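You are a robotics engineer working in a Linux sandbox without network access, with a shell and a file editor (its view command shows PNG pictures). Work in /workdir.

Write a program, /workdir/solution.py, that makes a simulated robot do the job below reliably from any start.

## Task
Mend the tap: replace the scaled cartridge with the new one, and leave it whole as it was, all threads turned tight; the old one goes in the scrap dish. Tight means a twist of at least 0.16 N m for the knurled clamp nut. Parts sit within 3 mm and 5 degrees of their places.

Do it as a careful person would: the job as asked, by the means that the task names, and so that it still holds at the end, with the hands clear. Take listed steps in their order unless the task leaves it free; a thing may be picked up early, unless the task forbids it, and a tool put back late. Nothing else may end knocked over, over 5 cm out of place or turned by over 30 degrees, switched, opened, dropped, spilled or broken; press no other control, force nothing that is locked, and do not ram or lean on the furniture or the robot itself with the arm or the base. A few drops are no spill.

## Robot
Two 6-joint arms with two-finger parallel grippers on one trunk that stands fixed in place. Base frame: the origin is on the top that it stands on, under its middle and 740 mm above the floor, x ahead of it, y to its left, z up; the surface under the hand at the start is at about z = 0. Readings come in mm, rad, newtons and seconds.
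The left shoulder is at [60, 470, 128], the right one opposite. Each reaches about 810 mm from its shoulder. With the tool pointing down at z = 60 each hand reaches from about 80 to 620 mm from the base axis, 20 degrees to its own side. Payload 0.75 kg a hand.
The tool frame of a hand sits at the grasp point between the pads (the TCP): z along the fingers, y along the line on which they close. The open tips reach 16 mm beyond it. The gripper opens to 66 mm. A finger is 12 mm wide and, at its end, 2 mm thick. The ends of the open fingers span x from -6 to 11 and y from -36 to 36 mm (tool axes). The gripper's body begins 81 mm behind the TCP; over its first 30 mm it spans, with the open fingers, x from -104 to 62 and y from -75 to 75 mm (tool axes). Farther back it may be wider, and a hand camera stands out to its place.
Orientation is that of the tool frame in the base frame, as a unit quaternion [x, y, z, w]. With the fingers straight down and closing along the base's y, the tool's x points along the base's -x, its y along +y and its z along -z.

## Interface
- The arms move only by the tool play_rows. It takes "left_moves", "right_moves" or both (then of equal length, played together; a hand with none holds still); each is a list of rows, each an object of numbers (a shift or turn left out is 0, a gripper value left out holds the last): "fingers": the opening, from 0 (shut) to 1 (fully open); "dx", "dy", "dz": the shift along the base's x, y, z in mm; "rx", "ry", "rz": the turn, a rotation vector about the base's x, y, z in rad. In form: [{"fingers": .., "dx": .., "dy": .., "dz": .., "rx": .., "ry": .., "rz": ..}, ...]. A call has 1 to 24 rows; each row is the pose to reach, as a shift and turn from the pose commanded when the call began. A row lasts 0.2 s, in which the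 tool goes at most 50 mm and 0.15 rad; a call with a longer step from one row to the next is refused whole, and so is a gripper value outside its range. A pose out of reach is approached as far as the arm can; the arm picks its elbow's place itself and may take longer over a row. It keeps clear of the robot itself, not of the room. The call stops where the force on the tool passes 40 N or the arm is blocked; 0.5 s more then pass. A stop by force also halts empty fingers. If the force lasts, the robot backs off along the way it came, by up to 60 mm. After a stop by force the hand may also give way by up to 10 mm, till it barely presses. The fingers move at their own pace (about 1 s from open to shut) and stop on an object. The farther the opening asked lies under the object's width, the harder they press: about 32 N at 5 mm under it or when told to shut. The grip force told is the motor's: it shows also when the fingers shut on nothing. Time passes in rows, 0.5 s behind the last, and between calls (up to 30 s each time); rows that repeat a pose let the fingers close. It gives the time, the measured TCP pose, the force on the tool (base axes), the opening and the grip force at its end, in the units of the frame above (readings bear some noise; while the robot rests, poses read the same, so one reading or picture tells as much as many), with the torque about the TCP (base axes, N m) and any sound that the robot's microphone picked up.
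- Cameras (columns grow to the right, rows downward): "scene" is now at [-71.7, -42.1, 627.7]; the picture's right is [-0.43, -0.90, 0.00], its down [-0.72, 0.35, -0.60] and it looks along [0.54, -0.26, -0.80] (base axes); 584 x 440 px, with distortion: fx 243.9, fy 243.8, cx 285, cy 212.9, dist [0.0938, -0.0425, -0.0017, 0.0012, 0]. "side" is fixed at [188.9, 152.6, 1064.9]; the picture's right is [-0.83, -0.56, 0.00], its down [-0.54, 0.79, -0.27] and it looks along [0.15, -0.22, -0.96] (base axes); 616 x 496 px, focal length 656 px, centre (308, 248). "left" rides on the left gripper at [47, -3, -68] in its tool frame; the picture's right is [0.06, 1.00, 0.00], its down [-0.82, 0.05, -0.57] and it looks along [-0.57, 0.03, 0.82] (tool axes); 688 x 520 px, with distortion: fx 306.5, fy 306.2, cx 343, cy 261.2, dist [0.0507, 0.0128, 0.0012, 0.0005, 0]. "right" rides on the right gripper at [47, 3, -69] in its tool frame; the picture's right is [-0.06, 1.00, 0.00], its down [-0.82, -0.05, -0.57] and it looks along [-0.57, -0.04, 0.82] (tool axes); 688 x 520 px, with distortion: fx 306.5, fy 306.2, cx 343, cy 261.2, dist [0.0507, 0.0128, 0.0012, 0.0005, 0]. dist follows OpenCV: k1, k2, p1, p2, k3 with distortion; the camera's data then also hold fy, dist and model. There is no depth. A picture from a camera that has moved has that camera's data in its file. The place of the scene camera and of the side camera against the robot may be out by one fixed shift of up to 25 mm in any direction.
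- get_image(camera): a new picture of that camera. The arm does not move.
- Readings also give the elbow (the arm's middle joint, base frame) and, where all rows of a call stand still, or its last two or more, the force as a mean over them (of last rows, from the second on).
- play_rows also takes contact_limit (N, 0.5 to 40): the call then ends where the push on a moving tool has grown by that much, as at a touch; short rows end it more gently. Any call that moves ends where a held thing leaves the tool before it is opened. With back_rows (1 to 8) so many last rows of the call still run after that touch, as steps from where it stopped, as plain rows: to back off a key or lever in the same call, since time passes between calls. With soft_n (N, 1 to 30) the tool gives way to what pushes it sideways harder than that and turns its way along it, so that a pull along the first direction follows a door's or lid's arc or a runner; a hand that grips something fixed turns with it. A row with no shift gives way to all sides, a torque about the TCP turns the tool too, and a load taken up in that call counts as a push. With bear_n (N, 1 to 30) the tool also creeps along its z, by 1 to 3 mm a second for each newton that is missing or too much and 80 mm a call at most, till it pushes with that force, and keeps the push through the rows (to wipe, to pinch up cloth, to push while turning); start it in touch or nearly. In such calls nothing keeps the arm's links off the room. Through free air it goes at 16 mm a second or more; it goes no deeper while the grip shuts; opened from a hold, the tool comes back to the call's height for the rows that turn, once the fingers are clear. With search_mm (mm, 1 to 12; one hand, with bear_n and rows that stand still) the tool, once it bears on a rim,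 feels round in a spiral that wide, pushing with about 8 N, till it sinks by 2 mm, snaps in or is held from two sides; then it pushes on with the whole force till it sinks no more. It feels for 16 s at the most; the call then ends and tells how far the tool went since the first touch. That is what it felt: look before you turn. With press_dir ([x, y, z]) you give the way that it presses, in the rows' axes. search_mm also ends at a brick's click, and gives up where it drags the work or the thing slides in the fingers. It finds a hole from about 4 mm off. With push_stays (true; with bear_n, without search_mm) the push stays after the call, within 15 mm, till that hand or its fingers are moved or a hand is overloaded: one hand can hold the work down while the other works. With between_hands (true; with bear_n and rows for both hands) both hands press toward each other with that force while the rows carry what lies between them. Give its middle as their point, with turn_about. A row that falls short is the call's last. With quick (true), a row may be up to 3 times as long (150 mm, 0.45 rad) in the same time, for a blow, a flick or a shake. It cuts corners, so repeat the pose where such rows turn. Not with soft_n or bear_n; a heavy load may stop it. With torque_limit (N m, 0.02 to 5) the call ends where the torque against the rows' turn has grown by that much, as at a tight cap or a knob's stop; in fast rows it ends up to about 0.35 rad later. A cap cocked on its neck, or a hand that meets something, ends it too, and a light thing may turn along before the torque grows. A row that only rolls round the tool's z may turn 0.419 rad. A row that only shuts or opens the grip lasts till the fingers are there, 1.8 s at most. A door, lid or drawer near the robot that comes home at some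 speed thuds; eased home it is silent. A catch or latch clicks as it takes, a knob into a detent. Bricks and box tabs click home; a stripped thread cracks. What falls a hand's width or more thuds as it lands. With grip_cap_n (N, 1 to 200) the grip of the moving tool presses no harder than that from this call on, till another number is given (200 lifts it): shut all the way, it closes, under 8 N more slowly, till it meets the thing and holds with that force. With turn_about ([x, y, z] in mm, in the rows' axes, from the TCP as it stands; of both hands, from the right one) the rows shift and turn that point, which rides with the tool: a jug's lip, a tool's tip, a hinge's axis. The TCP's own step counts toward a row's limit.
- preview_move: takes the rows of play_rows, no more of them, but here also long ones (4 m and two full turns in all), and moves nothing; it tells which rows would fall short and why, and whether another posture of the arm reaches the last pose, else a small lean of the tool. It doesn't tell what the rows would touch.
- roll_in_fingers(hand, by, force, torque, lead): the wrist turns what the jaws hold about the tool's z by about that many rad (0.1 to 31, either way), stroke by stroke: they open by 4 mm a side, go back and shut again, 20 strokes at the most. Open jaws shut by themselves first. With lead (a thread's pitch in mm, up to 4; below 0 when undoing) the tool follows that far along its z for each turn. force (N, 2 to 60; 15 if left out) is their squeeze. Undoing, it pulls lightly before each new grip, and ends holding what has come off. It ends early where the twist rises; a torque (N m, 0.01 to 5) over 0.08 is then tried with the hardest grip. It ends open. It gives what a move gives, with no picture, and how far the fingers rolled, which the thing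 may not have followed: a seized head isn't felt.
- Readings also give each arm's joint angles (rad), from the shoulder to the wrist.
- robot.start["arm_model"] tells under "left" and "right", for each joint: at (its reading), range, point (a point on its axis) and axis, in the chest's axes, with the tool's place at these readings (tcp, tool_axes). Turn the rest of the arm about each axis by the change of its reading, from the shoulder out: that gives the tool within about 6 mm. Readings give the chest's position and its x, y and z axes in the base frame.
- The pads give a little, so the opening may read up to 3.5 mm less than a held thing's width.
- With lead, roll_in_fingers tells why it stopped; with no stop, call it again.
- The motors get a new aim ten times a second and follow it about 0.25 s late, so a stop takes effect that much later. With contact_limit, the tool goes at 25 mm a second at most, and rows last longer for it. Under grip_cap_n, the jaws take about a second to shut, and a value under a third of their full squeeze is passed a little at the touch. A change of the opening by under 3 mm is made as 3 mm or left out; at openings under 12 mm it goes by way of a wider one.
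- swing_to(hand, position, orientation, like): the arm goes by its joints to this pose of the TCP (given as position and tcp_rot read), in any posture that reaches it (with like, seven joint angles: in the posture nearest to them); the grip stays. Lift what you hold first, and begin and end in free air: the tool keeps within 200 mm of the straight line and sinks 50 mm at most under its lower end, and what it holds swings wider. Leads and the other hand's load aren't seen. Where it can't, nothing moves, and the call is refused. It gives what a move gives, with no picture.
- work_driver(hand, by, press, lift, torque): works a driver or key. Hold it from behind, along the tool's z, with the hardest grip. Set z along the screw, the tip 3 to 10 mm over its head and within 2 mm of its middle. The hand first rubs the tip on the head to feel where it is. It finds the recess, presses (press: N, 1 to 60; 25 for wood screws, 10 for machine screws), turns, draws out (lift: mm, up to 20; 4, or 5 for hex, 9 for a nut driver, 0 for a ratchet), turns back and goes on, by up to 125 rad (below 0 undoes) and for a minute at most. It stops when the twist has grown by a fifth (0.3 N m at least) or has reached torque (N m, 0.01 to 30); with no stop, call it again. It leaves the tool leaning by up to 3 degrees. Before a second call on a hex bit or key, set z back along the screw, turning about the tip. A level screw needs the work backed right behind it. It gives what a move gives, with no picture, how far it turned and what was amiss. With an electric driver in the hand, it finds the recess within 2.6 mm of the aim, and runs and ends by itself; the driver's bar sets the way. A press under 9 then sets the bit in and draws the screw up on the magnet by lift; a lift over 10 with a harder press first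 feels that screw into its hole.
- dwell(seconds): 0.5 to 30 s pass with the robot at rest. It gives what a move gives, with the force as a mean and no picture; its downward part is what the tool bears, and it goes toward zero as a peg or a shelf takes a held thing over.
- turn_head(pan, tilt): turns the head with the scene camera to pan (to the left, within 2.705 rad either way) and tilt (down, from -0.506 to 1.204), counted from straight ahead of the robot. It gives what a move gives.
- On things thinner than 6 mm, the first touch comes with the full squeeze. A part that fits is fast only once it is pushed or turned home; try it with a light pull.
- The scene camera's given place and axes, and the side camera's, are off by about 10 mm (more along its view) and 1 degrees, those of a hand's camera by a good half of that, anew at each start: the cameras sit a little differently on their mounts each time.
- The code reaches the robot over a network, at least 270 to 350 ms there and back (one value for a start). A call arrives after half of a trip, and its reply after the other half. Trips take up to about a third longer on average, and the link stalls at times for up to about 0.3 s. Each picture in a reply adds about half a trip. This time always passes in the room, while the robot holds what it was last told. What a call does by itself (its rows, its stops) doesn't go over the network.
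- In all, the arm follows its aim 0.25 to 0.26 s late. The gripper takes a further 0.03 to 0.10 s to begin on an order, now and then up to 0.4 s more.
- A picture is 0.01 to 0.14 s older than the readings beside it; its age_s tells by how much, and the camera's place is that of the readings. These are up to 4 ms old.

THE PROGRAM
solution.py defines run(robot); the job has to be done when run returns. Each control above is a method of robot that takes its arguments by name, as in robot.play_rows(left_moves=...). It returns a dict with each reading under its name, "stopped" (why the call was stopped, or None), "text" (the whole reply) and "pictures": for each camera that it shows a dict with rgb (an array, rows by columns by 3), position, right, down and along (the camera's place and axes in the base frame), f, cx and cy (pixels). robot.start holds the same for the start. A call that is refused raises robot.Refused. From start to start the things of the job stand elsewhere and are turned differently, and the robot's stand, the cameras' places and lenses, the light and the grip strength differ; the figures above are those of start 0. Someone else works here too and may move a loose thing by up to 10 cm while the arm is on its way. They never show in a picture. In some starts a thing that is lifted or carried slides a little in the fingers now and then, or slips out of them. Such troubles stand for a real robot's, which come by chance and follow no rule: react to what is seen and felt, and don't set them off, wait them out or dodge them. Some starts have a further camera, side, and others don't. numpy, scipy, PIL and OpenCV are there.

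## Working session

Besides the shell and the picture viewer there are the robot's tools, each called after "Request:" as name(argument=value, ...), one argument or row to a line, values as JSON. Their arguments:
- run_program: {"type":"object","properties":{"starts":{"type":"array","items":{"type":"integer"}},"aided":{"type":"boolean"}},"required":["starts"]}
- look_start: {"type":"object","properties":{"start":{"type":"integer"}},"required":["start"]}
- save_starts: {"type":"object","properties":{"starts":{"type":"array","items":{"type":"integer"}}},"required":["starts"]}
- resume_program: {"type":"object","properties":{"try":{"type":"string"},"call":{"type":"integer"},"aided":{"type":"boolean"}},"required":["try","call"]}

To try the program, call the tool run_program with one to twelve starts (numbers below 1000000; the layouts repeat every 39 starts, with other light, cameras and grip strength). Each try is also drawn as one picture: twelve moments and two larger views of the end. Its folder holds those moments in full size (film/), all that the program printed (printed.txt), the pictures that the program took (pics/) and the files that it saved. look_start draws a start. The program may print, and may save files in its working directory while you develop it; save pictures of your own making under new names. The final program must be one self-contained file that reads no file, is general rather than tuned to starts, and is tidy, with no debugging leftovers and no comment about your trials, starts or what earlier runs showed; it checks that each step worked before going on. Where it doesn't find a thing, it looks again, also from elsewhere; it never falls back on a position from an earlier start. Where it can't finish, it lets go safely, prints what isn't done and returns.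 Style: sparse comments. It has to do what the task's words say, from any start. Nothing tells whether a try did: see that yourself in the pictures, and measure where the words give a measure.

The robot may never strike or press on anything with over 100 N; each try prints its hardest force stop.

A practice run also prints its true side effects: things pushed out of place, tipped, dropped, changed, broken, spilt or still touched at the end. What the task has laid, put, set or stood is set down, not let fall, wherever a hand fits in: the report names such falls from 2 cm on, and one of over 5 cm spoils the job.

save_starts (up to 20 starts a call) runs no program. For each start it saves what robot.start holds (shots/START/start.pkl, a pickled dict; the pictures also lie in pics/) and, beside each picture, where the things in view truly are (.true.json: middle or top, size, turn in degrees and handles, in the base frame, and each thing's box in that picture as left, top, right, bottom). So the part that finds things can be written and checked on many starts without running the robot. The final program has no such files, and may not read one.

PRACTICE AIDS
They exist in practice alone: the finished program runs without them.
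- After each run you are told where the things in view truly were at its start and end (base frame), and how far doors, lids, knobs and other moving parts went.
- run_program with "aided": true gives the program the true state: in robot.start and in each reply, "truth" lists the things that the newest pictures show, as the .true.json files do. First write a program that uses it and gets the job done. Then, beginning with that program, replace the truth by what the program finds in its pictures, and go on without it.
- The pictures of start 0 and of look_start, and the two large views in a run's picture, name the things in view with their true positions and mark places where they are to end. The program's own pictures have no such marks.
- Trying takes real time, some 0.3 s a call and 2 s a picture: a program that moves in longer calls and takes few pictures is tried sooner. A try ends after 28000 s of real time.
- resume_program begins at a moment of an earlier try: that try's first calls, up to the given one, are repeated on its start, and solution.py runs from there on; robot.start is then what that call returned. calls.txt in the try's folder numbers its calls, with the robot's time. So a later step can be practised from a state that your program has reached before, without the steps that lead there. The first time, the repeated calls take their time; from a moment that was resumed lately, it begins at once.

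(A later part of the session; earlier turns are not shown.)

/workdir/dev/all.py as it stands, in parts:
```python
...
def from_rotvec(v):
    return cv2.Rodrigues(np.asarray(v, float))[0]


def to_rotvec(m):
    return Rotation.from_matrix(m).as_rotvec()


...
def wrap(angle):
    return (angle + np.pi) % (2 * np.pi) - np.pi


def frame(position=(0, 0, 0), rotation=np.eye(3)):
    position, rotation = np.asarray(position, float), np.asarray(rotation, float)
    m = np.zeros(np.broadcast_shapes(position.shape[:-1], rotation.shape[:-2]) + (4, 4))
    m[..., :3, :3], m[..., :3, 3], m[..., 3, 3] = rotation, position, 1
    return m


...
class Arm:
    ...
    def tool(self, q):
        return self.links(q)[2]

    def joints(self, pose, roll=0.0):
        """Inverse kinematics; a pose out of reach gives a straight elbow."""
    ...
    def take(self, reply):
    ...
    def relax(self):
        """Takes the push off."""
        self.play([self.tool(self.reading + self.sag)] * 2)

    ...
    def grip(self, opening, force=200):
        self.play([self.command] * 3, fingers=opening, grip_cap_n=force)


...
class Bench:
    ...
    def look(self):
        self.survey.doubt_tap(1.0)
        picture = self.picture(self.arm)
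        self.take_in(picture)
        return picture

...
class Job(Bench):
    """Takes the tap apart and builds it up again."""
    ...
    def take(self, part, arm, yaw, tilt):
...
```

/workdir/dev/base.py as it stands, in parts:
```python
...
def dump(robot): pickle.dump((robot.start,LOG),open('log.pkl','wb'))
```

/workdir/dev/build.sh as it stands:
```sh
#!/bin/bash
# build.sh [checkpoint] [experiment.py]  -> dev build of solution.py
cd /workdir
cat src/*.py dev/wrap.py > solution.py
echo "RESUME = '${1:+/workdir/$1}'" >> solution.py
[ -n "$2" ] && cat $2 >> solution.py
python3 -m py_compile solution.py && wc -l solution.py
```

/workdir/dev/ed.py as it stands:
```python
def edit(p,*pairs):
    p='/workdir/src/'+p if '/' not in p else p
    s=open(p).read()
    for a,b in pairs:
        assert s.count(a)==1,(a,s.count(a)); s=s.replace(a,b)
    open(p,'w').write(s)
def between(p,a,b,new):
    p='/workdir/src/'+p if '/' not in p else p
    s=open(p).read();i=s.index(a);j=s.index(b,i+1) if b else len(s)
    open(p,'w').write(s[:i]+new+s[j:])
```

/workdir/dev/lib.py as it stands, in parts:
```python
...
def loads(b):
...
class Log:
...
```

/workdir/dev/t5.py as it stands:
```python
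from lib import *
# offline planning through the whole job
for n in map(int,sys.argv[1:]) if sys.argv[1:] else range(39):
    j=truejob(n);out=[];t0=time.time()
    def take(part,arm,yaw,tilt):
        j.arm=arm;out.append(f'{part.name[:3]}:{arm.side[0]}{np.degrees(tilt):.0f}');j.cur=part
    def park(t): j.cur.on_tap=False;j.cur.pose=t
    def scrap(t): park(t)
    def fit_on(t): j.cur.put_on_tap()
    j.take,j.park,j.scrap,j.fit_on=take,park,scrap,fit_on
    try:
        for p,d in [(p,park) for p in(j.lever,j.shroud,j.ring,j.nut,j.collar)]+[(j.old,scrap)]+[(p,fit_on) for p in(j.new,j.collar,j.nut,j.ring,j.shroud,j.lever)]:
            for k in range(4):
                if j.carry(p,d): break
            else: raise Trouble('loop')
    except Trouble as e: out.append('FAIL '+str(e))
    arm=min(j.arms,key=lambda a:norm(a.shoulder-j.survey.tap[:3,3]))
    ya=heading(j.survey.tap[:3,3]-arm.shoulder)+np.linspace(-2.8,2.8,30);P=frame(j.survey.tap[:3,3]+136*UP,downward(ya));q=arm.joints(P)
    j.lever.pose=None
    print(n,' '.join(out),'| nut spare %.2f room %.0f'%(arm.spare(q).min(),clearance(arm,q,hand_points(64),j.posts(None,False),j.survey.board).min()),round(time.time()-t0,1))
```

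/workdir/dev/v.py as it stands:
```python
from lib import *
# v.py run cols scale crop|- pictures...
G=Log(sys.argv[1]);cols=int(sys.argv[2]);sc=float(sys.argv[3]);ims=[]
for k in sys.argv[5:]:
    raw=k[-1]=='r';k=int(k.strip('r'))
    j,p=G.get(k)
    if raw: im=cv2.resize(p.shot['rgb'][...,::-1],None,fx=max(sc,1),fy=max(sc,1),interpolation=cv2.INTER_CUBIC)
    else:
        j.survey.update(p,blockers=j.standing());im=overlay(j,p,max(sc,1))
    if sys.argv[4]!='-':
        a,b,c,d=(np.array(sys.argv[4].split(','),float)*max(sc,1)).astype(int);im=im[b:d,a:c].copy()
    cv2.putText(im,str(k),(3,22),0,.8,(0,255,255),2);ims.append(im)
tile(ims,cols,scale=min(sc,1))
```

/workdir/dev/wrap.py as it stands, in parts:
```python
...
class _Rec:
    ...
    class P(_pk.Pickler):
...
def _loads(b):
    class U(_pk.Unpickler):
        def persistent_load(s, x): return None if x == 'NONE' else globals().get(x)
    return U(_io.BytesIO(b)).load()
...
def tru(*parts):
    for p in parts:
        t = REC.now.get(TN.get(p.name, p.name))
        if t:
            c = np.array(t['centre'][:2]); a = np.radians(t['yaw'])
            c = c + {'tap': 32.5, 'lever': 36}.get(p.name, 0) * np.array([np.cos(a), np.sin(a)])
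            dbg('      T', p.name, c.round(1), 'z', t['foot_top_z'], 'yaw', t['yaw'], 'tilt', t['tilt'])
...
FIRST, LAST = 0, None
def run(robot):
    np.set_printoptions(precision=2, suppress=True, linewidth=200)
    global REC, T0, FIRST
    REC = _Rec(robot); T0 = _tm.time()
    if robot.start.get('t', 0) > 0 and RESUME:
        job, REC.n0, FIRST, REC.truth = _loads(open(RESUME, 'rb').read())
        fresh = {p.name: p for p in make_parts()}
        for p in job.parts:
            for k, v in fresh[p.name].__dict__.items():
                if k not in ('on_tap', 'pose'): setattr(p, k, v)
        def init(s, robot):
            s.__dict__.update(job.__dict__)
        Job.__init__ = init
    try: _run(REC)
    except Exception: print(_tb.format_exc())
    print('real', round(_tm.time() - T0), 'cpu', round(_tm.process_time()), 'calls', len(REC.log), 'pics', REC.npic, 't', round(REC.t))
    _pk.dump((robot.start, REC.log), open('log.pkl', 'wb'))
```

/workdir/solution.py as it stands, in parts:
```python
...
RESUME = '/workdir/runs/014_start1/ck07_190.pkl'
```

```bash
cd /workdir/dev && python3 t5.py 2>&1 | cut -c1-200
```

```text
0 lev:r0 shr:r4 lim:r0 cla:r0 thr:l21 old:r0 new:l21 thr:l21 cla:r0 lim:r0 shr:r4 lev:r0 | nut spare 0.25 room 24 0.5
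1 lev:l0 shr:l0 lim:l0 cla:l0 thr:l0 old:r27 new:l21 thr:l0 cla:l0 lim:l0 shr:l0 lev:l0 | nut spare 0.25 room 24 0.7
2 lev:l0 shr:l0 lim:l0 cla:l0 thr:l0 old:r12 new:r12 thr:l0 cla:l0 lim:l0 shr:l0 lev:l0 | nut spare 0.25 room 24 0.7
3 lev:l4 shr:l8 lim:l0 cla:l4 thr:l0 old:l0 old:r0 new:l16 thr:l0 cla:l4 lim:l0 shr:l8 lev:l4 | nut spare 0.25 room 24 0.4
4 lev:l0 shr:l0 lim:r0 cla:r0 thr:r0 old:r0 new:r0 thr:r0 cla:r0 lim:r0 shr:l0 lev:l0 | nut spare 0.25 room 24 0.4
5 lev:l8 shr:l8 lim:l4 cla:l8 thr:l8 old:r12 new:r12 thr:l8 cla:l8 lim:l4 shr:l8 lev:l8 | nut spare 0.25 room 24 0.4
6 lev:r0 shr:r0 lim:r0 cla:r0 thr:r0 old:r0 new:r0 thr:r0 cla:r0 lim:r0 shr:r0 lev:r0 | nut spare 0.25 room 24 0.3
7 lev:l0 shr:l4 lim:l0 cla:l0 thr:l0 old:r12 new:r12 thr:l0 cla:l0 lim:l4 shr:l4 lev:l0 | nut spare 0.25 room 24 0.4
8 lev:l0 shr:l0 lim:l0 cla:l0 thr:l0 old:l0 old:r0 new:l21 thr:l0 cla:l0 lim:l0 shr:l0 lev:l0 | nut spare 0.25 room 24 0.4
9 lev:l0 shr:l0 lim:l0 cla:l0 thr:l0 old:l0 old:r0 new:l0 thr:l0 cla:l0 lim:l0 shr:l0 lev:l0 | nut spare 0.25 room 24 0.5
10 lev:l0 shr:l0 lim:l0 cla:l0 thr:l0 old:l0 old:r0 new:r0 new:l0 thr:l4 cla:l0 lim:l0 shr:l0 lev:l0 | nut spare 0.25 room 24 0.5
11 lev:l0 shr:l0 lim:l0 cla:l0 thr:l0 old:r27 new:r21 thr:l0 cla:l0 lim:l0 shr:l0 lev:l0 | nut spare 0.25 room 24 0.4
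12 lev:l0 shr:l0 lim:l0 cla:l0 thr:l0 old:r16 new:r16 thr:l0 cla:l0 lim:l0 shr:l0 lev:l0 | nut spare 0.25 room 24 0.4
13 lev:l0 shr:l0 lim:l0 cla:l0 thr:l0 old:r12 new:r12 thr:l0 cla:l0 lim:l0 shr:l0 lev:l0 | nut spare 0.25 room 24 0.4
14 lev:l0 shr:l0 lim:l0 cla:l0 thr:l0 old:r21 new:l21 thr:l0 cla:l0 lim:l0 shr:l0 lev:l0 | nut spare 0.25 room 24 0.5
15 lev:l0 shr:l0 lim:l0 cla:l0 thr:l0 old:r4 new:r4 thr:l0 cla:l0 lim:l0 shr:l0 lev:l0 | nut spare 0.25 room 24 0.5
16 lev:r0 shr:r0 lim:r0 cla:r0 thr:r0 old:r0 new:r0 thr:r0 cla:r0 lim:r0 shr:r0 lev:r0 | nut spare 0.25 room 24 0.3
17 lev:l0 shr:l0 lim:l0 cla:l0 thr:l0 old:l4 old:r0 new:l21 thr:l0 cla:l0 lim:l0 shr:l0 lev:l0 | nut spare 0.25 room 24 0.4
18 lev:r0 shr:r0 lim:l12 cla:l16 thr:l12 old:r0 new:r0 thr:l12 cla:l16 lim:r12 shr:r0 lev:r0 | nut spare 0.25 room 24 0.4
19 lev:r0 shr:r0 lim:r0 cla:r0 thr:r0 old:r0 new:r0 thr:r0 cla:r0 lim:r0 shr:r0 lev:r0 | nut spare 0.25 room 24 0.3
20 lev:l4 shr:r0 lim:l4 cla:l4 thr:l4 old:r0 new:r0 thr:l4 cla:l4 lim:l0 shr:r0 lev:l4 | nut spare 0.25 room 24 0.4
21 lev:l0 shr:l0 lim:l0 cla:l0 thr:l0 old:r21 new:r16 thr:l0 cla:l0 lim:l0 shr:l0 lev:l0 | nut spare 0.25 room 24 0.4
22 lev:l4 shr:l8 lim:l4 cla:l4 thr:r8 old:r8 new:r8 thr:r8 cla:l4 lim:l4 shr:l8 lev:l4 | nut spare 0.25 room 24 0.6
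23 lev:r0 shr:r0 lim:r0 cla:r0 thr:r0 old:r0 new:r0 thr:r0 cla:r0 lim:r0 shr:r0 lev:r0 | nut spare 0.25 room 24 0.4
24 lev:r0 shr:r0 lim:r0 cla:r0 thr:r8 old:r0 new:r0 thr:r8 cla:r0 lim:r0 shr:r0 lev:r0 | nut spare 0.25 room 24 0.3
25 lev:l8 shr:l12 lim:l8 cla:l8 thr:r4 old:r4 new:r4 thr:r4 cla:l8 lim:l8 shr:l12 lev:l8 | nut spare 0.25 room 24 0.4
26 lev:l0 shr:l0 lim:l0 cla:l0 thr:l0 old:l0 old:r0 new:r27 thr:l0 cla:l0 lim:l0 shr:l0 lev:l0 | nut spare 0.25 room 24 0.5
27 lev:l0 shr:l0 lim:l0 cla:l0 thr:l0 old:r27 new:r21 thr:l0 cla:l0 lim:l0 shr:l0 lev:l0 | nut spare 0.25 room 24 0.4
28 lev:l12 shr:l12 lim:l8 cla:l12 thr:l8 old:r21 new:r21 thr:l8 cla:l12 lim:l8 shr:l12 lev:l12 | nut spare 0.25 room 24 0.5
29 lev:l0 shr:l0 lim:l0 cla:l0 thr:l0 old:r21 new:r21 thr:l0 cla:l0 lim:l0 shr:l0 lev:l0 | nut spare 0.25 room 24 0.5
30 lev:l0 shr:l0 lim:l0 cla:l0 thr:l0 old:r8 new:r8 thr:l0 cla:l0 lim:l0 shr:l0 lev:l0 | nut spare 0.25 room 24 0.5
31 lev:l0 shr:l0 lim:l0 cla:l0 thr:l0 old:r16 new:r16 thr:l0 cla:l0 lim:l0 shr:l0 lev:l0 | nut spare 0.25 room 24 0.5
32 lev:l0 shr:l0 lim:l0 cla:l0 thr:l0 old:l0 old:r0 new:l12 thr:l0 cla:l0 lim:l0 shr:l0 lev:l0 | nut spare 0.25 room 24 0.4
33 lev:r0 shr:r0 lim:r4 cla:l21 thr:l16 old:r0 new:r0 thr:l16 cla:l21 lim:r4 shr:r0 lev:r0 | nut spare 0.25 room 24 0.4
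34 lev:r0 shr:r0 lim:r0 cla:l16 thr:l12 old:r0 new:r0 thr:l12 cla:l16 lim:r0 shr:r0 lev:r0 | nut spare 0.25 room 24 0.4
35 lev:l0 shr:l0 lim:l0 cla:l0 thr:l0 old:l0 old:r0 new:l27 thr:l0 cla:l0 lim:l0 shr:l0 lev:l0 | nut spare 0.25 room 24 0.4
36 lev:l0 shr:l0 lim:l0 cla:l0 thr:l0 old:l0 old:r0 new:l16 thr:l0 cla:l0 lim:l0 shr:l0 lev:l0 | nut spare 0.25 room 24 0.4
37 lev:l0 shr:l0 lim:l0 cla:l0 thr:l0 old:r27 new:l21 thr:l0 cla:l0 lim:l0 shr:l0 lev:l0 | nut spare 0.25 room 24 0.5
38 lev:l0 shr:l0 lim:l0 cla:l0 thr:l0 old:l4 old:r0 new:l21 thr:l0 cla:l0 lim:l0 shr:l0 lev:l0 | nut spare 0.25 room 24 0.4
```

```bash
cd /workdir/dev && cat > stiff.py <<'EOF'
from lib import *
def trace(run):
    G=Log(run); ck=sorted(glob.glob(f'/workdir/runs/{run}*/ck*.pkl'))[0]
    j=loads(open(ck,'rb').read())[0]; arms={a.side:a for a in j.arms}; out=[]
    for name,k,r in G.L:
        for s,a in arms.items():
            if name=='swing_to' and k['hand']==s:
                a.command=frame(k['position'],Rotation.from_quat(k['orientation']).as_matrix())
            if name=='play_rows' and s+'_moves' in k:
                w=k[s+'_moves'][-1]
                a.command=frame(a.command[:3,3]+[w['dx'],w['dy'],w['dz']],from_rotvec([w['rx'],w['ry'],w['rz']])@a.command[:3,:3])
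                a.take(r)
                if r['stopped']: a.command=a.tool(a.reading); continue
                q=a.reading; P=a.tool(q); N=a.tool(q+1e-5*np.eye(6))
                J=np.c_[(N[:,:3,3]-P[:3,3])/1000,to_rotvec(N[:,:3,:3]@P[:3,:3].T)].T/1e-5
                out.append((s,q,a.joints(a.command,q[5])-q,-J.T@np.r_[a.force,a.moment],a.force,a.width))
    return out
if __name__=='__main__':
  for run in sys.argv[1:]:
    o=trace(run)
    for s in('left','right'):
        d=np.array([x[2] for x in o if x[0]==s]);t=np.array([x[3] for x in o if x[0]==s])
        if len(d)<8: continue
        print(run,s,len(d))
        for i in range(6):
            A=np.c_[d[:,i],np.ones(len(d))];c=np.linalg.lstsq(A,t[:,i],rcond=None)[0]
            print('  joint',i,'K %.1f off %.2f resid %.3f  range mrad %.1f..%.1f'%(*c,(A@c-t[:,i]).std(),d[:,i].min()*1e3,d[:,i].max()*1e3))
EOF
python3 stiff.py 014 015
```

```text
014 left 132
  joint 0 K 22.4 off 0.02 resid 0.251  range mrad -5.4..5.1
  joint 1 K 85.7 off 1.40 resid 1.241  range mrad -41.3..9.9
  joint 2 K 197.7 off 2.22 resid 1.349  range mrad -26.2..2.5
  joint 3 K 5.5 off -0.01 resid 0.101  range mrad -9.7..10.3
  joint 4 K -21.1 off 0.06 resid 1.198  range mrad -15.9..12.4
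  joint 5 K 2.8 off -0.00 resid 0.027  range mrad -7.5..17.5
014 right 13
  joint 0 K -4.9 off -0.32 resid 0.607  range mrad -3.9..6.1
  joint 1 K -130.6 off -2.53 resid 0.638  range mrad -28.9..-4.4
  joint 2 K 349.2 off 2.24 resid 1.881  range mrad -22.1..4.2
  joint 3 K 8.0 off 0.03 resid 0.198  range mrad -6.3..6.5
  joint 4 K 31.2 off -0.83 resid 2.778  range mrad -8.0..5.1
  joint 5 K 3.2 off 0.00 resid 0.036  range mrad -4.1..10.5
015 left 202
  joint 0 K 35.2 off 0.00 resid 0.202  range mrad -6.8..6.0
  joint 1 K 198.0 off 2.24 resid 1.237  range mrad -45.1..27.3
  joint 2 K 219.7 off 2.51 resid 0.929  range mrad -26.3..15.4
  joint 3 K 3.0 off -0.01 resid 0.061  range mrad -13.5..12.6
  joint 4 K -13.9 off 0.25 resid 0.554  range mrad -14.0..6.4
  joint 5 K -1.0 off 0.00 resid 0.047  range mrad -14.7..13.3
015 right 21
  joint 0 K 23.0 off 0.16 resid 0.269  range mrad -4.9..3.2
  joint 1 K 33.5 off 0.35 resid 1.492  range mrad -39.2..5.1
  joint 2 K 274.3 off 3.12 resid 1.985  range mrad -22.1..2.5
  joint 3 K -10.0 off -0.00 resid 0.128  range mrad -5.2..9.4
  joint 4 K -87.2 off 0.67 resid 2.057  range mrad -6.3..7.0
  joint 5 K -1.8 off -0.01 resid 0.032  range mrad -12.3..7.5
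```

```bash
cd /workdir/dev && cat > stiff2.py <<'EOF'
from stiff import *
o=trace('015')
G=Log('015')
n=190
k=0
for i,(name,kw,r) in enumerate(G.L):
    if name=='play_rows' and not r['stopped']:
        x=o[k];k+=1
        if 260<=n+i+1<=273 or 208<=n+i+1<=214: print(n+i+1,x[0],'d',(x[2]*1e3).round(1),'tau',x[3].round(2),'F',x[4],'M',r[x[0]+'_moment'],'q',(x[1]*1e3).round(0))
print(G.L[270-191][2]['text'])
EOF
python3 stiff2.py
```

```text
209 right d [-4.2  1.  -3.1  7.5  4.  -4.1] tau [-0.14  1.31  1.72 -0.24  0.22  0.02] F [1.25 1.67 4.09] M [-0.16, 0.18, 0.1] q [  702.   -38.  2310.   569.   590. -1143.]
210 right d [-4.9  0.7 -2.7  9.4  4.4 -9. ] tau [ 0.08  1.43  1.67 -0.16  0.18  0.04] F [1.46 0.7  4.56] M [-0.13, 0.22, 0.15] q [  703.   -26.  2316.   583.   574. -1157.]
211 right d [-0.5  0.9 -4.7  0.4  0.6  2.1] tau [ 0.19  1.07  0.93 -0.15  0.13 -0.04] F [ 0.4 -0.3  3.2] M [0.01, 0.05, -0.02] q [  698.   -19.  2322.   602.   569. -1180.]
212 right d [ -1.    5.1  -1.2   5.8  -2.1 -12.3] tau [ 0.09  2.62  1.71 -0.17 -0.17  0.03] F [-0.5 -1.6  8.8] M [-0.19, 0.22, 0.13] q [  699.   -15.  2323.   607.   562. -1178.]
213 right d [-3.1 -7.7 -7.8  7.5  6.6 -7. ] tau [ 0.12  0.68  0.81 -0.12  0.32 -0.03] F [0.5 0.5 1.5] M [0.02, -0.13, -0.1] q [  699.   -15.  2323.   607.   562. -1178.]
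214 right d [-3.3 -7.7 -7.9  8.4  6.4 -7. ] tau [ 0.1  -0.25 -0.31 -0.02  0.13 -0.06] F [-0.36 -0.22 -1.26] M [0.12, -0.18, -0.15] q [  699.   -15.  2323.   606.   562. -1178.]
260 left d [ -1.6  -4.2 -19.    8.2   2.7  -5.2] tau [-0.02 -1.2  -2.99  0.1  -1.4   0.05] F [-4.03  5.72 -3.56] M [-0.09, -0.17, -0.01] q [ 956.   64. 1777.   10.  855.  -77.]
261 left d [ -3.1  -3.6  -2.4   3.  -10.1  -7.3] tau [-0.13  1.11  0.84 -0.01 -0.01  0.01] F [-0.31 -0.06  2.98] M [0.22, 0.11, 0.0] q [ 952.   67. 1780.   17.  855.  -84.]
262 left d [ -2.9  -2.1  -1.8   3.  -10.6  -7.3] tau [-0.08  1.29  1.16 -0.02  0.14 -0.01] F [ 0.08 -0.5   3.4 ] M [0.21, 0.11, 0.02] q [ 952.   67. 1784.   17.  850.  -84.]
263 left d [ -1.6  -2.9   0.    1.7 -12.3  -5.6] tau [-0.15  1.12  1.17  0.06  0.22  0.09] F [ 0.4 -0.9  3. ] M [0.22, 0.05, -0.06] q [ 951.   71. 1791.   19.  838.  -86.]
264 left d [ -2.2  -1.5   1.7   1.8 -12.3  -6. ] tau [0.15 1.82 1.86 0.11 0.44 0.04] F [ 1.1 -0.9  4.5] M [0.19, 0.06, -0.02] q [ 951.   74. 1799.   19.  825.  -86.]
265 left d [ -2.    0.    5.1   2.1 -11.3  -5.4] tau [-0.38  3.39  2.68 -0.1   0.44 -0.02] F [-0.9 -0.4  7.9] M [0.22, 0.05, 0.06] q [ 951.   76. 1804.   19.  812.  -87.]
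266 left d [-1.4  3.7  5.   0.5 -8.5 -3.8] tau [0.05 4.48 4.43 0.03 1.14 0.02] F [ 1.7 -2.2 10.6] M [0.26, 0.13, -0.01] q [ 950.   77. 1813.   21.  796.  -89.]
267 left d [-2.   7.5  4.5  0.6 -7.3 -2.1] tau [-0.07  4.8   3.69  0.01  0.63  0.03] F [-0.5  0.5 11. ] M [0.21, 0.08, -0.01] q [ 951.   77. 1822.   21.  782.  -91.]
268 left d [-2.  11.1  7.5  0.9 -6.6 -2.5] tau [ 0.18  5.95  4.63  0.03  0.87 -0.  ] F [-0.1  0.8 13.5] M [0.19, 0.11, 0.01] q [ 951.   78. 1827.   21.  769.  -91.]
269 left d [-2.2 16.  10.3  1.1 -6.6 -3. ] tau [ 0.02  7.44  4.59 -0.01  0.39  0.03] F [-2.8  4.2 16.6] M [0.18, 0.14, -0.04] q [ 951.   78. 1833.   21.  756.  -91.]
270 left d [-2.5 19.1 12.   1.4 -2.3 -1.4] tau [0.18 7.96 5.1  0.05 0.59 0.01] F [-2.4  4.1 17.7] M [0.2, 0.1, 0.0] q [ 951.   79. 1839.   21.  739.  -93.]
271 left d [-2.  21.3 15.4 -0.2 -3.6 -1.8] tau [ 0.06 10.12  6.37  0.05  0.79  0.07] F [-3.5  5.4 22.2] M [0.16, 0.05, -0.05] q [ 951.   82. 1843.   23.  727.  -93.]
272 left d [-2.  27.3 15.4  0.2 -3.1 -1.3] tau [-0.63 10.75  6.83 -0.17  0.97  0.05] F [-4.9  4.7 23.4] M [0.09, 0.01, -0.03] q [ 951.   81. 1851.   23.  714.  -94.]
t: 537.9
left_position: [323.7, 95.3, 143.5]
left_tcp_rot: [0.478, 0.845, -0.109, 0.214]
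left_wrist_force: [-2.4, 4.1, 17.7]
left_moment: [0.2, 0.1, 0.0]
left_gripper_width: 28.7
left_finger_force: 21.9
left_joint angles: [0.951, 0.079, 0.0, 1.838, 0.021, 0.738, -0.093]
left_elbow: [108.0, 401.9, 421.8]
right_position: [298.4, -470.6, 330.4]
right_tcp_rot: [0.006, 1.0, -0.01, -0.011]
right_wrist_force: [0.7, 0.6, -7.0]
right_moment: [0.03, -0.25, 0.06]
right_gripper_width: 47.7
right_finger_force: 0.0
right_joint angles: [0.012, -0.328, 0.0, 1.564, -0.019, 1.93, 0.017]
right_elbow: [20.0, -471.0, 431.0]
left joints allow a turn about the tool's z of: [2.967, -3.142]
chest position: [0.0, 0.1, 128.1]
chest axes: [[1.0, 0.0, 0.0002], [0.0, 1.0, 0.0], [-0.0002, 0.0, 1.0]]
head pan, tilt: [0.0, 0.948]
```

```bash
cd /workdir/dev && cat > mkck.py <<'EOF'
# mkck.py run call step : checkpoint from the picture taken at that call
from lib import *
import io
run,call,step=sys.argv[1],int(sys.argv[2]),int(sys.argv[3])
d=glob.glob(f'/workdir/runs/{run}*')[0]
n0=min(int(f.split('_')[-1][:-4]) for f in glob.glob(d+'/ck*.pkl'))
G=Log(run);name,k,r=G.L[call-n0-1];assert name=='get_image',name
pickle.dump(('state',r['state'],call,step),open(f'{d}/st_{call}.pkl','wb'));print(f'{d}/st_{call}.pkl')
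EOF
python3 - <<'EOF'
import sys; sys.path.insert(0,'/workdir/dev')
from ed import *
edit('/workdir/dev/wrap.py',("        job, REC.n0, FIRST, REC.truth = _loads(open(RESUME, 'rb').read())\n","""        got = _loads(open(RESUME, 'rb').read())
        job, REC.n0, FIRST, REC.truth = (_loads(got[1]), got[2], got[3], {}) if got[0] == 'state' else got
"""))
EOF
python3 mkck.py 015 249 8
cat > x2.py <<'EOF'
def _x(job):
    REC.job = job
    def f():
        arm=job.arm
        job.look(); tru(job.new, job.body)
        arm.relax(); job.look(); tru(job.new, job.body)
        arm.grip(48); job.look(); tru(job.new, job.body)
        job.robot.dwell(seconds=2); job.look(); tru(job.new, job.body)
        return True
    return [('x',f)]
Job.steps=_x
EOF
cd .. && dev/build.sh runs/015_start1/st_249.pkl dev/x2.py
```

```text
/workdir/runs/015_start1/st_249.pkl
1411 solution.py
```

Request:
resume_program(
  try="015_start1",
  call=249,
  aided=true,
)

```text
start 1: the program ran to its end; ended at 515 s after 7 calls; force stops 0; side effects: none; picture: runs/016_start1/film.png
truly, at the start (base frame, mm): mixer tap body middle [339.0, 115.0, 62.0], turned -124.0 degrees; new cartridge middle [427.0, -55.0, 45.0], turned 37.0 degrees; chrome shroud middle [321.0, 88.0, 129.0], turned -124.0 degrees; tap lever middle [341.0, 118.0, 179.0], turned -124.0 degrees; scrap dish top [285.0, -200.0, 12.0], turned -90.0 degrees; scrap dish middle [285.0, -200.0, 19.0], turned -90.0 degrees; green work board middle [365.0, 50.0, 4.0], turned -90.0 degrees; leaflet middle [635.0, 50.0, 133.0], turned -90.0 degrees
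truly, at the end (base frame, mm): mixer tap body middle [338.0, 115.0, 62.0], turned -125.0 degrees; new cartridge middle [320.0, 87.0, 144.0], turned 36.0 degrees; thrust collar middle [479.0, 318.0, 12.0], turned -126.0 degrees; heat limiter ring middle [478.0, 229.0, 12.0], turned -126.0 degrees; knurled clamp nut middle [242.0, -41.0, 29.0], turned 30.0 degrees; chrome shroud middle [390.0, 290.0, 39.0], turned -125.0 degrees; tap lever middle [222.0, 231.0, 27.0], turned 57.0 degrees; scaled cartridge middle [287.0, -197.0, 49.0], turned -126.0 degrees; scrap dish top [285.0, -200.0, 12.0], turned -90.0 degrees; green work board middle [365.0, 50.0, 4.0], turned -90.0 degrees; leaflet middle [635.0, 50.0, 133.0], turned -90.0 degrees; scrap dish middle [285.0, -200.0, 19.0], turned -90.0 degrees; peg tray middle [340.0, -460.0, 15.0], turned -90.0 degrees; peg middle [225.0, -450.0, 8.0], turned -100.0 degrees
 250 p1      look 6 6 [326.1   87.18] 54.75 [ 0.56 -0.24 -0.06  0.16  0.02 -0.12]
 250 p1         T new cartridge [320.  88.] z [107.0, 181.0] yaw 36.0 tilt 1
 250 p1         T tap [319.4  88.4] z [8.0, 116.0] yaw -125.0 tilt 0
 252 p2      look 6 6 [326.12  87.25] 54.66 [ 0.51 -0.    0.22  0.07  0.22 -0.12]
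 252 p2         T new cartridge [320.  87.] z [107.0, 181.0] yaw 36.0 tilt 1
 252 p2         T tap [319.4  88.4] z [8.0, 116.0] yaw -125.0 tilt 0
 254 p3      look 7 7 [325.97  87.02] 54.71 [ 0.33 -0.13 -0.    0.09  0.03 -0.11]
 254 p3         T new cartridge [320.  87.] z [107.0, 181.0] yaw 36.0 tilt 1
 254 p3         T tap [319.4  88.4] z [8.0, 116.0] yaw -125.0 tilt 0
 256 p4      look 7 7 [325.98  86.98] 54.79 [ 0.35 -0.19 -0.08  0.05 -0.   -0.14]
 256 p4         T new cartridge [320.  87.] z [107.0, 181.0] yaw 36.0 tilt 1
 256 p4         T tap [319.4  88.4] z [8.0, 116.0] yaw -125.0 tilt 0
real 15 cpu 1 calls 7 pics 4 t 514
```

```bash
cd /workdir/dev && python3 v.py 015 2 2.5 220,150,480,400 3r 6r 7r 9r && cp m.png m1.png && python3 v.py 016 2 2.5 220,150,480,400 1r 4r
```

```text
(no output)
```

View /workdir/dev/m1.png

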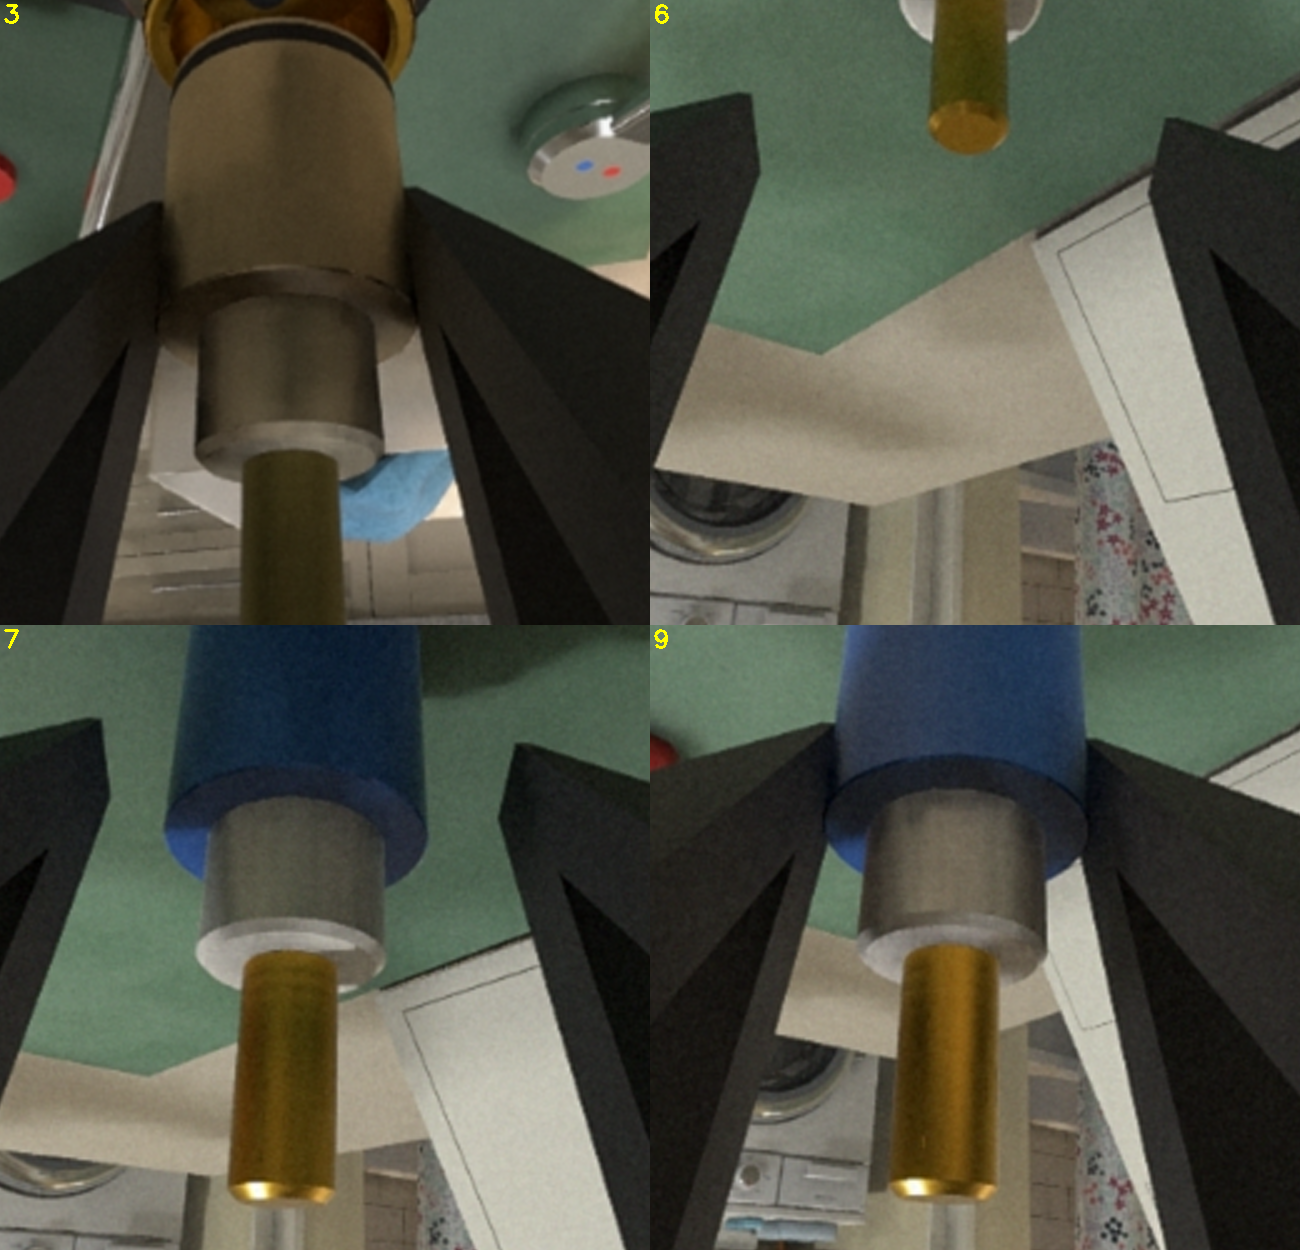

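View /workdir/runs/016_start1/film.png

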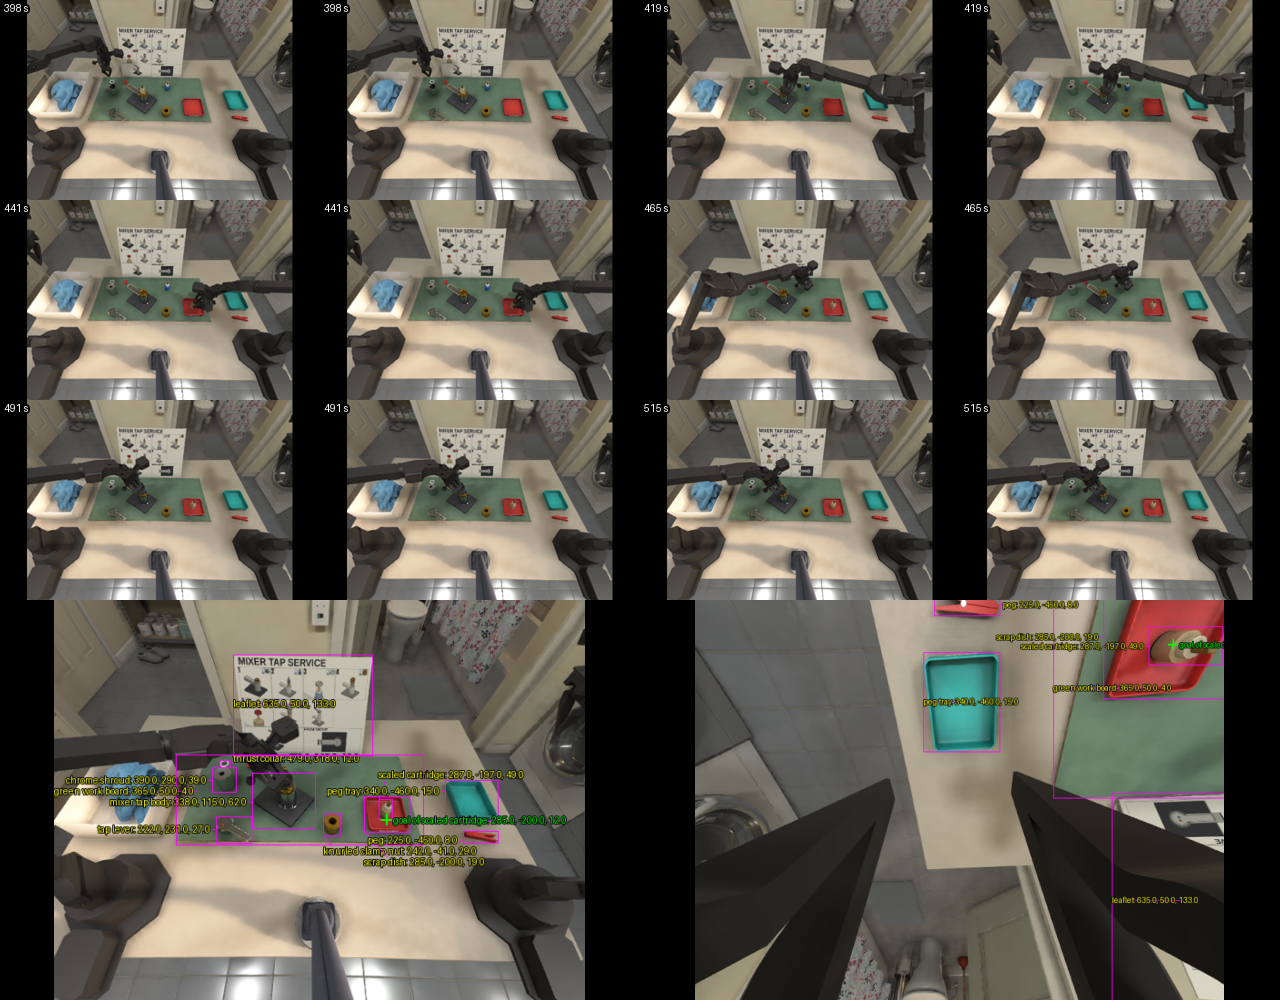

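```bash
cd /workdir && grep settle runs/015_start1/printed.txt | sed -n 1,90p | cut -c1-110
```

```text
 194 p1         settle 0 [ 3.07  0.35 11.88] [ 1.32 -0.53 -0.13]
 195 p1         settle 1 [-1.4  -0.42 -7.39] [-0.18  0.18 -0.17]
 195 p1         settle 0 [ -1.4   -0.42 -67.39] [-0.18  0.18 -0.17]
 196 p1         settle 1 [ 0.62  1.9  -1.08] [0.1  0.11 0.43]
 197 p1         settle 2 [ 1.08  0.77 -1.42] [-0.09  0.33  0.17]
 198 p1         settle 3 [ 1.08  0.77 -1.42] [-0.08  0.35  0.11]
 199 p1         settle 4 [-0.78 -0.33 -2.09] [-0.39  0.9   0.16]
 200 p1         settle 5 [ 0.67 -1.59 -2.57] [-0.8   0.35  0.17]
 201 p1         settle 6 [-0.72 -0.58 -2.27] [-1.04  0.09 -0.29]
 202 p1         settle 7 [-0.41  0.51  1.  ] [-0.57  0.15  0.2 ]
 203 p2         settle 0 [-0.3   0.79  1.1 ] [-0.56  0.13  0.2 ]
 208 p4         settle 0 [ -0.42  -4.2  -80.99] [-0.31  0.59 -0.06]
 209 p4         settle 1 [-0.19 -0.07 -5.44] [-0.22  0.46  0.25]
 210 p4         settle 2 [-0.24 -0.04 -0.78] [-0.18  0.42  0.4 ]
 220 p6         settle 0 [ 2.04 -0.85  9.15] [-0.84 -0.47  0.16]
 221 p6         settle 1 [-1.15 -0.67 -2.14] [-0.15 -0.27 -0.14]
 221 p6         settle 0 [ -1.15  -0.67 -63.14] [-0.15 -0.27 -0.14]
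 222 p6         settle 1 [-0.01 -0.92 -5.83] [0.18 0.1  0.15]
 223 p6         settle 2 [-0.37 -0.89 -0.38] [ 0.56  0.03 -0.44]
 224 p7         settle 0 [ 0.02 -1.76 -0.19] [ 0.54  0.01 -0.44]
 225 p7         settle 1 [ 1.22 -0.59  0.19] [0.1  0.74 0.21]
 226 p7         settle 2 [ 0.57 -0.15 -0.2 ] [0.74 0.19 0.12]
 231 p9         settle 0 [-0.05  2.13 -8.71] [0.73 0.51 0.15]
 232 p9         settle 1 [ 0.65  1.07 -1.03] [0.59 0.17 0.2 ]
 232 p9         settle 0 [ 0.65  1.07 -4.03] [0.59 0.17 0.2 ]
 233 p9         settle 1 [ 0.52 -0.03  0.16] [ 0.52  0.27 -0.03]
 234 p10        settle 0 [ 0.4  -0.07 -3.92] [ 0.55  0.28 -0.01]
 235 p10        settle 1 [-2.2  -1.42  0.4 ] [ 0.26  0.54 -0.11]
 236 p10        settle 2 [0.79 0.05 1.13] [ 0.42  0.22 -0.06]
 237 p10        settle 3 [1.21 0.42 1.12] [ 0.55  0.05 -0.14]
 238 p10        settle 4 [ 0.66 -0.31  1.82] [0.26 0.41 0.38]
 239 p10        settle 5 [ 0.24 -1.39 -4.11] [-0.36 -0.01  0.  ]
 240 p10        settle 6 [-0.6  -0.31 -2.73] [ 0.13  0.22 -0.22]
 241 p10        settle 7 [-0.24  1.27 -1.75] [ 0.58 -0.05  0.29]
 242 p10        settle 8 [-0.27 -0.11  0.07] [ 0.16  0.05 -0.22]
 250 p11        settle 0 [-2.2   2.21 -3.46] [ 1.06  0.98 -0.25]
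 251 p11        settle 1 [ 0.92  1.49 -0.15] [0.99 0.16 0.26]
 252 p11        settle 2 [-0.95 -0.02  0.9 ] [ 0.65  0.34 -0.19]
 253 p12        settle 0 [-0.99  0.3  -2.95] [ 0.65  0.33 -0.22]
 254 p12        settle 1 [ 0.04 -0.75  0.34] [0.13 0.48 0.04]
 255 p12        settle 2 [ 0.51 -0.01  0.2 ] [0.51 0.11 0.  ]
 256 p12        settle 3 [-0.85 -0.34  0.08] [ 0.3   0.61 -0.02]
 257 p12        settle 4 [ 0.64 -1.08  0.67] [ 0.19  0.14 -0.14]
 258 p12        settle 5 [ 0.11  1.19 -0.2 ] [ 0.73  0.28 -0.08]
 259 p12        settle 6 [-0.56 -1.61  1.5 ] [0.1  0.37 0.03]
 260 p12        settle 7 [ 0.23  1.34 -4.6 ] [ 0.35  0.16 -0.05]
 261 p12        settle 8 [ 0.09  0.18 -2.13] [ 0.2  -0.2  -0.06]
 274 p13        settle 0 [-5.97  7.23 -3.47] [2.74 1.72 0.13]
 275 p13        settle 1 [-0.12 -0.99 -3.82] [0.06 0.01 0.11]
 276 p13        settle 2 [-0.18  0.45 -2.55] [0.32 0.33 0.23]
 277 p13        settle 3 [-0.05  0.29 -0.13] [0.3  0.32 0.23]
 278 p14        settle 0 [ 2.98 -3.12 -6.22] [-5.   -3.26  0.22]
 279 p14        settle 1 [ 0.27 -0.82 -3.21] [-0.28 -0.13 -0.32]
 280 p14        settle 2 [ 0.95  0.18 -0.37] [ 0.07 -0.03  0.01]
 281 p14        settle 3 [0.92 0.31 0.07] [ 0.09 -0.14 -0.05]
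 282 p14        settle 4 [-0.52 -0.19 -0.06] [-0.15  0.41  0.18]
 283 p14        settle 5 [0.48 0.69 0.01] [ 0.19 -0.09  0.13]
 284 p14        settle 6 [-0.55 -0.09  0.62] [ 0.05  0.02 -0.07]
 293 p15        settle 0 [-3.08  2.75 -5.97] [ 1.73  1.19 -0.57]
 294 p15        settle 1 [ 1.48 -0.01 -3.58] [0.14 0.02 0.53]
 295 p15        settle 2 [ 0.02 -0.17 -2.08] [0.08 0.1  0.19]
 296 p15        settle 3 [-0.49  0.25 -0.5 ] [0.06 0.17 0.19]
 297 p16        settle 0 [-0.21  1.24 -4.63] [0.07 0.17 0.19]
 298 p16        settle 1 [-0.62  0.35  0.03] [-0.09 -0.06  0.  ]
 299 p16        settle 2 [-0.01 -0.04  1.06] [-0.03 -0.26 -0.27]
 308 p17        settle 0 [-5.34  3.04 -5.21] [ 1.61  0.77 -0.65]
 309 p17        settle 1 [-0.78 -0.47 -3.62] [0.04 0.38 0.25]
 310 p17        settle 2 [ 0.58  0.02 -2.18] [ 0.12 -0.09 -0.26]
 311 p17        settle 3 [ 0.69  0.07 -0.18] [ 0.15 -0.07 -0.25]
 312 p18        settle 0 [-0.25  0.45 -4.47] [ 0.16 -0.05 -0.1 ]
 313 p18        settle 1 [-0.33  0.65 -0.58] [ 0.12  0.   -0.01]
 314 p18        settle 2 [ 1.16 -0.6   1.46] [-0.44 -0.3   0.36]
 315 p18        settle 3 [0.63 0.2  1.41] [-0.09 -0.44 -0.22]
 316 p18        settle 4 [-0.67  0.13  1.07] [-0.33  0.18  0.1 ]
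 317 p18        settle 5 [0.2  0.63 1.26] [-0.14 -0.15 -0.04]
 318 p18        settle 6 [-0.29 -0.23  1.5 ] [-0.17 -0.2  -0.19]
 321 p19        settle 0 [-0.19 -0.85 -5.98] [ 0.03  0.03 -0.13]
 322 p19        settle 1 [-0.5   0.54 -2.01] [ 0.46  0.24 -0.14]
 323 p19        settle 2 [0.74 0.73 0.72] [0.25 0.03 0.28]
 324 p20        settle 0 [-0.11  0.36 -3.41] [0.28 0.05 0.21]
 325 p20        settle 1 [-0.82 -0.25 -0.59] [-0.15  0.16 -0.23]
 326 p20        settle 2 [ 0.48  0.28 -0.29] [-0.08 -0.02  0.29]
 327 p20        settle 3 [-0.57 -0.75  0.31] [-0.02 -0.22 -0.03]
 328 p20        settle 4 [-0.31 -0.59  0.31] [-0.11 -0.09 -0.02]
 329 p20        settle 5 [ 0.78 -0.26  1.14] [-0.18 -0.22 -0.04]
 330 p20        settle 6 [0.02 0.63 1.52] [-0.04  0.27  0.03]
 331 p20        settle 7 [ 0.52 -0.64 -5.62] [-0.   -0.15  0.01]
 332 p20        settle 8 [-0.25  0.04 -2.4 ] [ 0.29  0.26 -0.09]
 337 p21        settle 0 [ 1.23  2.61 -4.67] [ 0.56  0.34 -0.05]
 338 p21        settle 1 [-2.    1.54 -1.92] [0.47 0.52 0.03]
```

```bash
cd /workdir && cat dev/ih.py; grep -B4 -A1 "in hand" runs/014_start1/printed.txt | grep -v -e look -e settle -e "^--" | cut -c1-150 | head -60
```

```text
from lib import *
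G=Log(sys.argv[1])
prev=(None,None)
for k in range(2,G.n+1):
    j,p=G.get(k)
    if not j.held or not p.arm: continue
    j.survey.doubt_tap(1);j.take_in(p);part=j.held;x,y,z=j.arm.pose[:3,:3].T;piv=apply(j.arm.pose,[PAD])[0]
    if getattr(j,'_l',None) is None: pass
    W=[np.r_[4*x,0,0,0],np.r_[4*z,0,0,0],np.r_[y,0,0,0]]
    if k>2 and prev[0]==part.name: j.in_hand=prev[1]
    prev=(part.name,j.in_hand)
    o=[]
    for w in (W,W+[np.r_[0,0,0,.08*y]]):
        pose,s=part.fit(p,j.where(part),w,piv,7,j.standing(part));h=np.linalg.inv(j.arm.pose)@pose
        o.append(f'{s:.3f} {h[:3,3]} tilt {np.degrees(h[0,2]):.1f} col {part.colour_match(p,pose)[0]:.2f}')
    print(k,part.name,j.in_hand[:3,3],round(np.degrees(j.in_hand[0,2]),1),*o,sep=' | ')
  45 p19     grip 47.3 22.6
  47 p20     measure lever outline 0.53 colour 1.0 [-0.17 -0.54 -1.52] tilt [0.16 0.99] spin -1.01 at [328.58  86.84 176.39]
  47 p20     in hand [ 2.72 -0.08 22.21] [0.79 0.14] width 47.2
  47 p20        T lever [320.4  87.5] z [176.0, 215.0] yaw -125.0 tilt 1
  50 p21     measure lever outline 0.56 colour 0.97 [-0.04  0.06 -0.52] tilt [-0.4   1.17] spin -0.26 at [249.06 257.65  94.09]
  50 p21     in hand [ 2.65 -0.02 22.73] [0.41 0.14] width 47.2
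  50 p21        T lever [241.1 259.8] z [94.0, 134.0] yaw 56.0 tilt 1
  72 p24     grip 51.0 22.5
  74 p25     measure shroud outline 0.66 colour 1.0 [ 0.3  -0.03  1.17] tilt [-0.37  0.53] spin 0.0 at [326.57  88.64 182.85]
  74 p25     in hand [ 2.19  0.23 44.54] [ 1.05 -0.14] width 51.0
  74 p25        T shroud [319.  89.] z [182.0, 243.0] yaw -125.0 tilt 0
  76 p26     measure shroud outline 0.64 colour 0.98 [-0.18  0.02  0.17] tilt [-0.46  0.11] spin 0.0 at [401.91 288.15  91.64]
  76 p26     in hand [ 2.31  0.09 44.37] [ 1.01 -0.14] width 51.0
  76 p26        T shroud [393. 290.] z [91.0, 152.0] yaw -124.0 tilt 0
  91 p29     grip 29.0 21.6
  93 p30     measure limiter ring outline 0.68 colour 1.0 [-0.15  0.65  0.85] tilt [ 1.   -2.64] spin 0.0 at [327.71  87.94 183.02]
  93 p30     in hand [ 3.33  0.08 16.06] [-2.31 -0.02] width 29.0
  93 p30        T limiter ring [320.  88.] z [182.0, 190.0] yaw -125.0 tilt 0
  95 p31     measure limiter ring outline 0.68 colour 1.0 [ 0.1  -0.36 -0.39] tilt [-1.37  2.73] spin 0.0 at [489.8  228.73  87.7 ]
  95 p31     in hand [ 2.97  0.04 16.47] [ 0.58 -0.02] width 29.0
  95 p31        T limiter ring [481. 231.] z [87.0, 97.0] yaw -125.0 tilt 3
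 155 p41     grip 45.1 22.4
 157 p42     measure clamp nut outline 0.6 colour 1.0 [ 0.21 -0.25  2.1 ] tilt [-0.88  1.11] spin 0.0 at [328.31  89.54 188.24]
 157 p42     in hand [ 3.34  0.03 30.78] [1.57 0.13] width 45.1
 157 p42        T clamp nut [321.  90.] z [186.0, 228.0] yaw 30.0 tilt 0
 159 p43     measure clamp nut outline 0.61 colour 1.0 [-0.03  0.09 -0.03] tilt [ 0.18 -0.12] spin 0.0 at [243.69 -41.93  86.18]
 159 p43     in hand [ 3.43  0.06 30.81] [1.38 0.13] width 45.1
 159 p43        T clamp nut [237. -42.] z [83.0, 126.0] yaw 30.0 tilt 2
 177 p46     grip 28.6 22.6
 179 p47     measure thrust collar outline 0.62 colour 0.57 [-0.08  0.58  1.65] tilt [ 1.35 -3.65] spin 0.0 at [327.    88.33 182.02]
 179 p47     in hand [ 4.57  0.12 15.92] [-3.67  0.21] width 28.6
 179 p47        T thrust collar [319.  89.] z [180.0, 189.0] yaw -125.0 tilt 0
 181 p48     measure thrust collar outline 0.68 colour 0.86 [ 0.23 -0.75 -0.9 ] tilt [-2.08  4.8 ] spin 0.0 at [491.16 319.08  88.1 ]
 181 p48     in hand [ 3.84  0.07 16.86] [1.64 0.21] width 28.6
 181 p48        T thrust collar [482. 322.] z [87.0, 98.0] yaw -125.0 tilt 4
```

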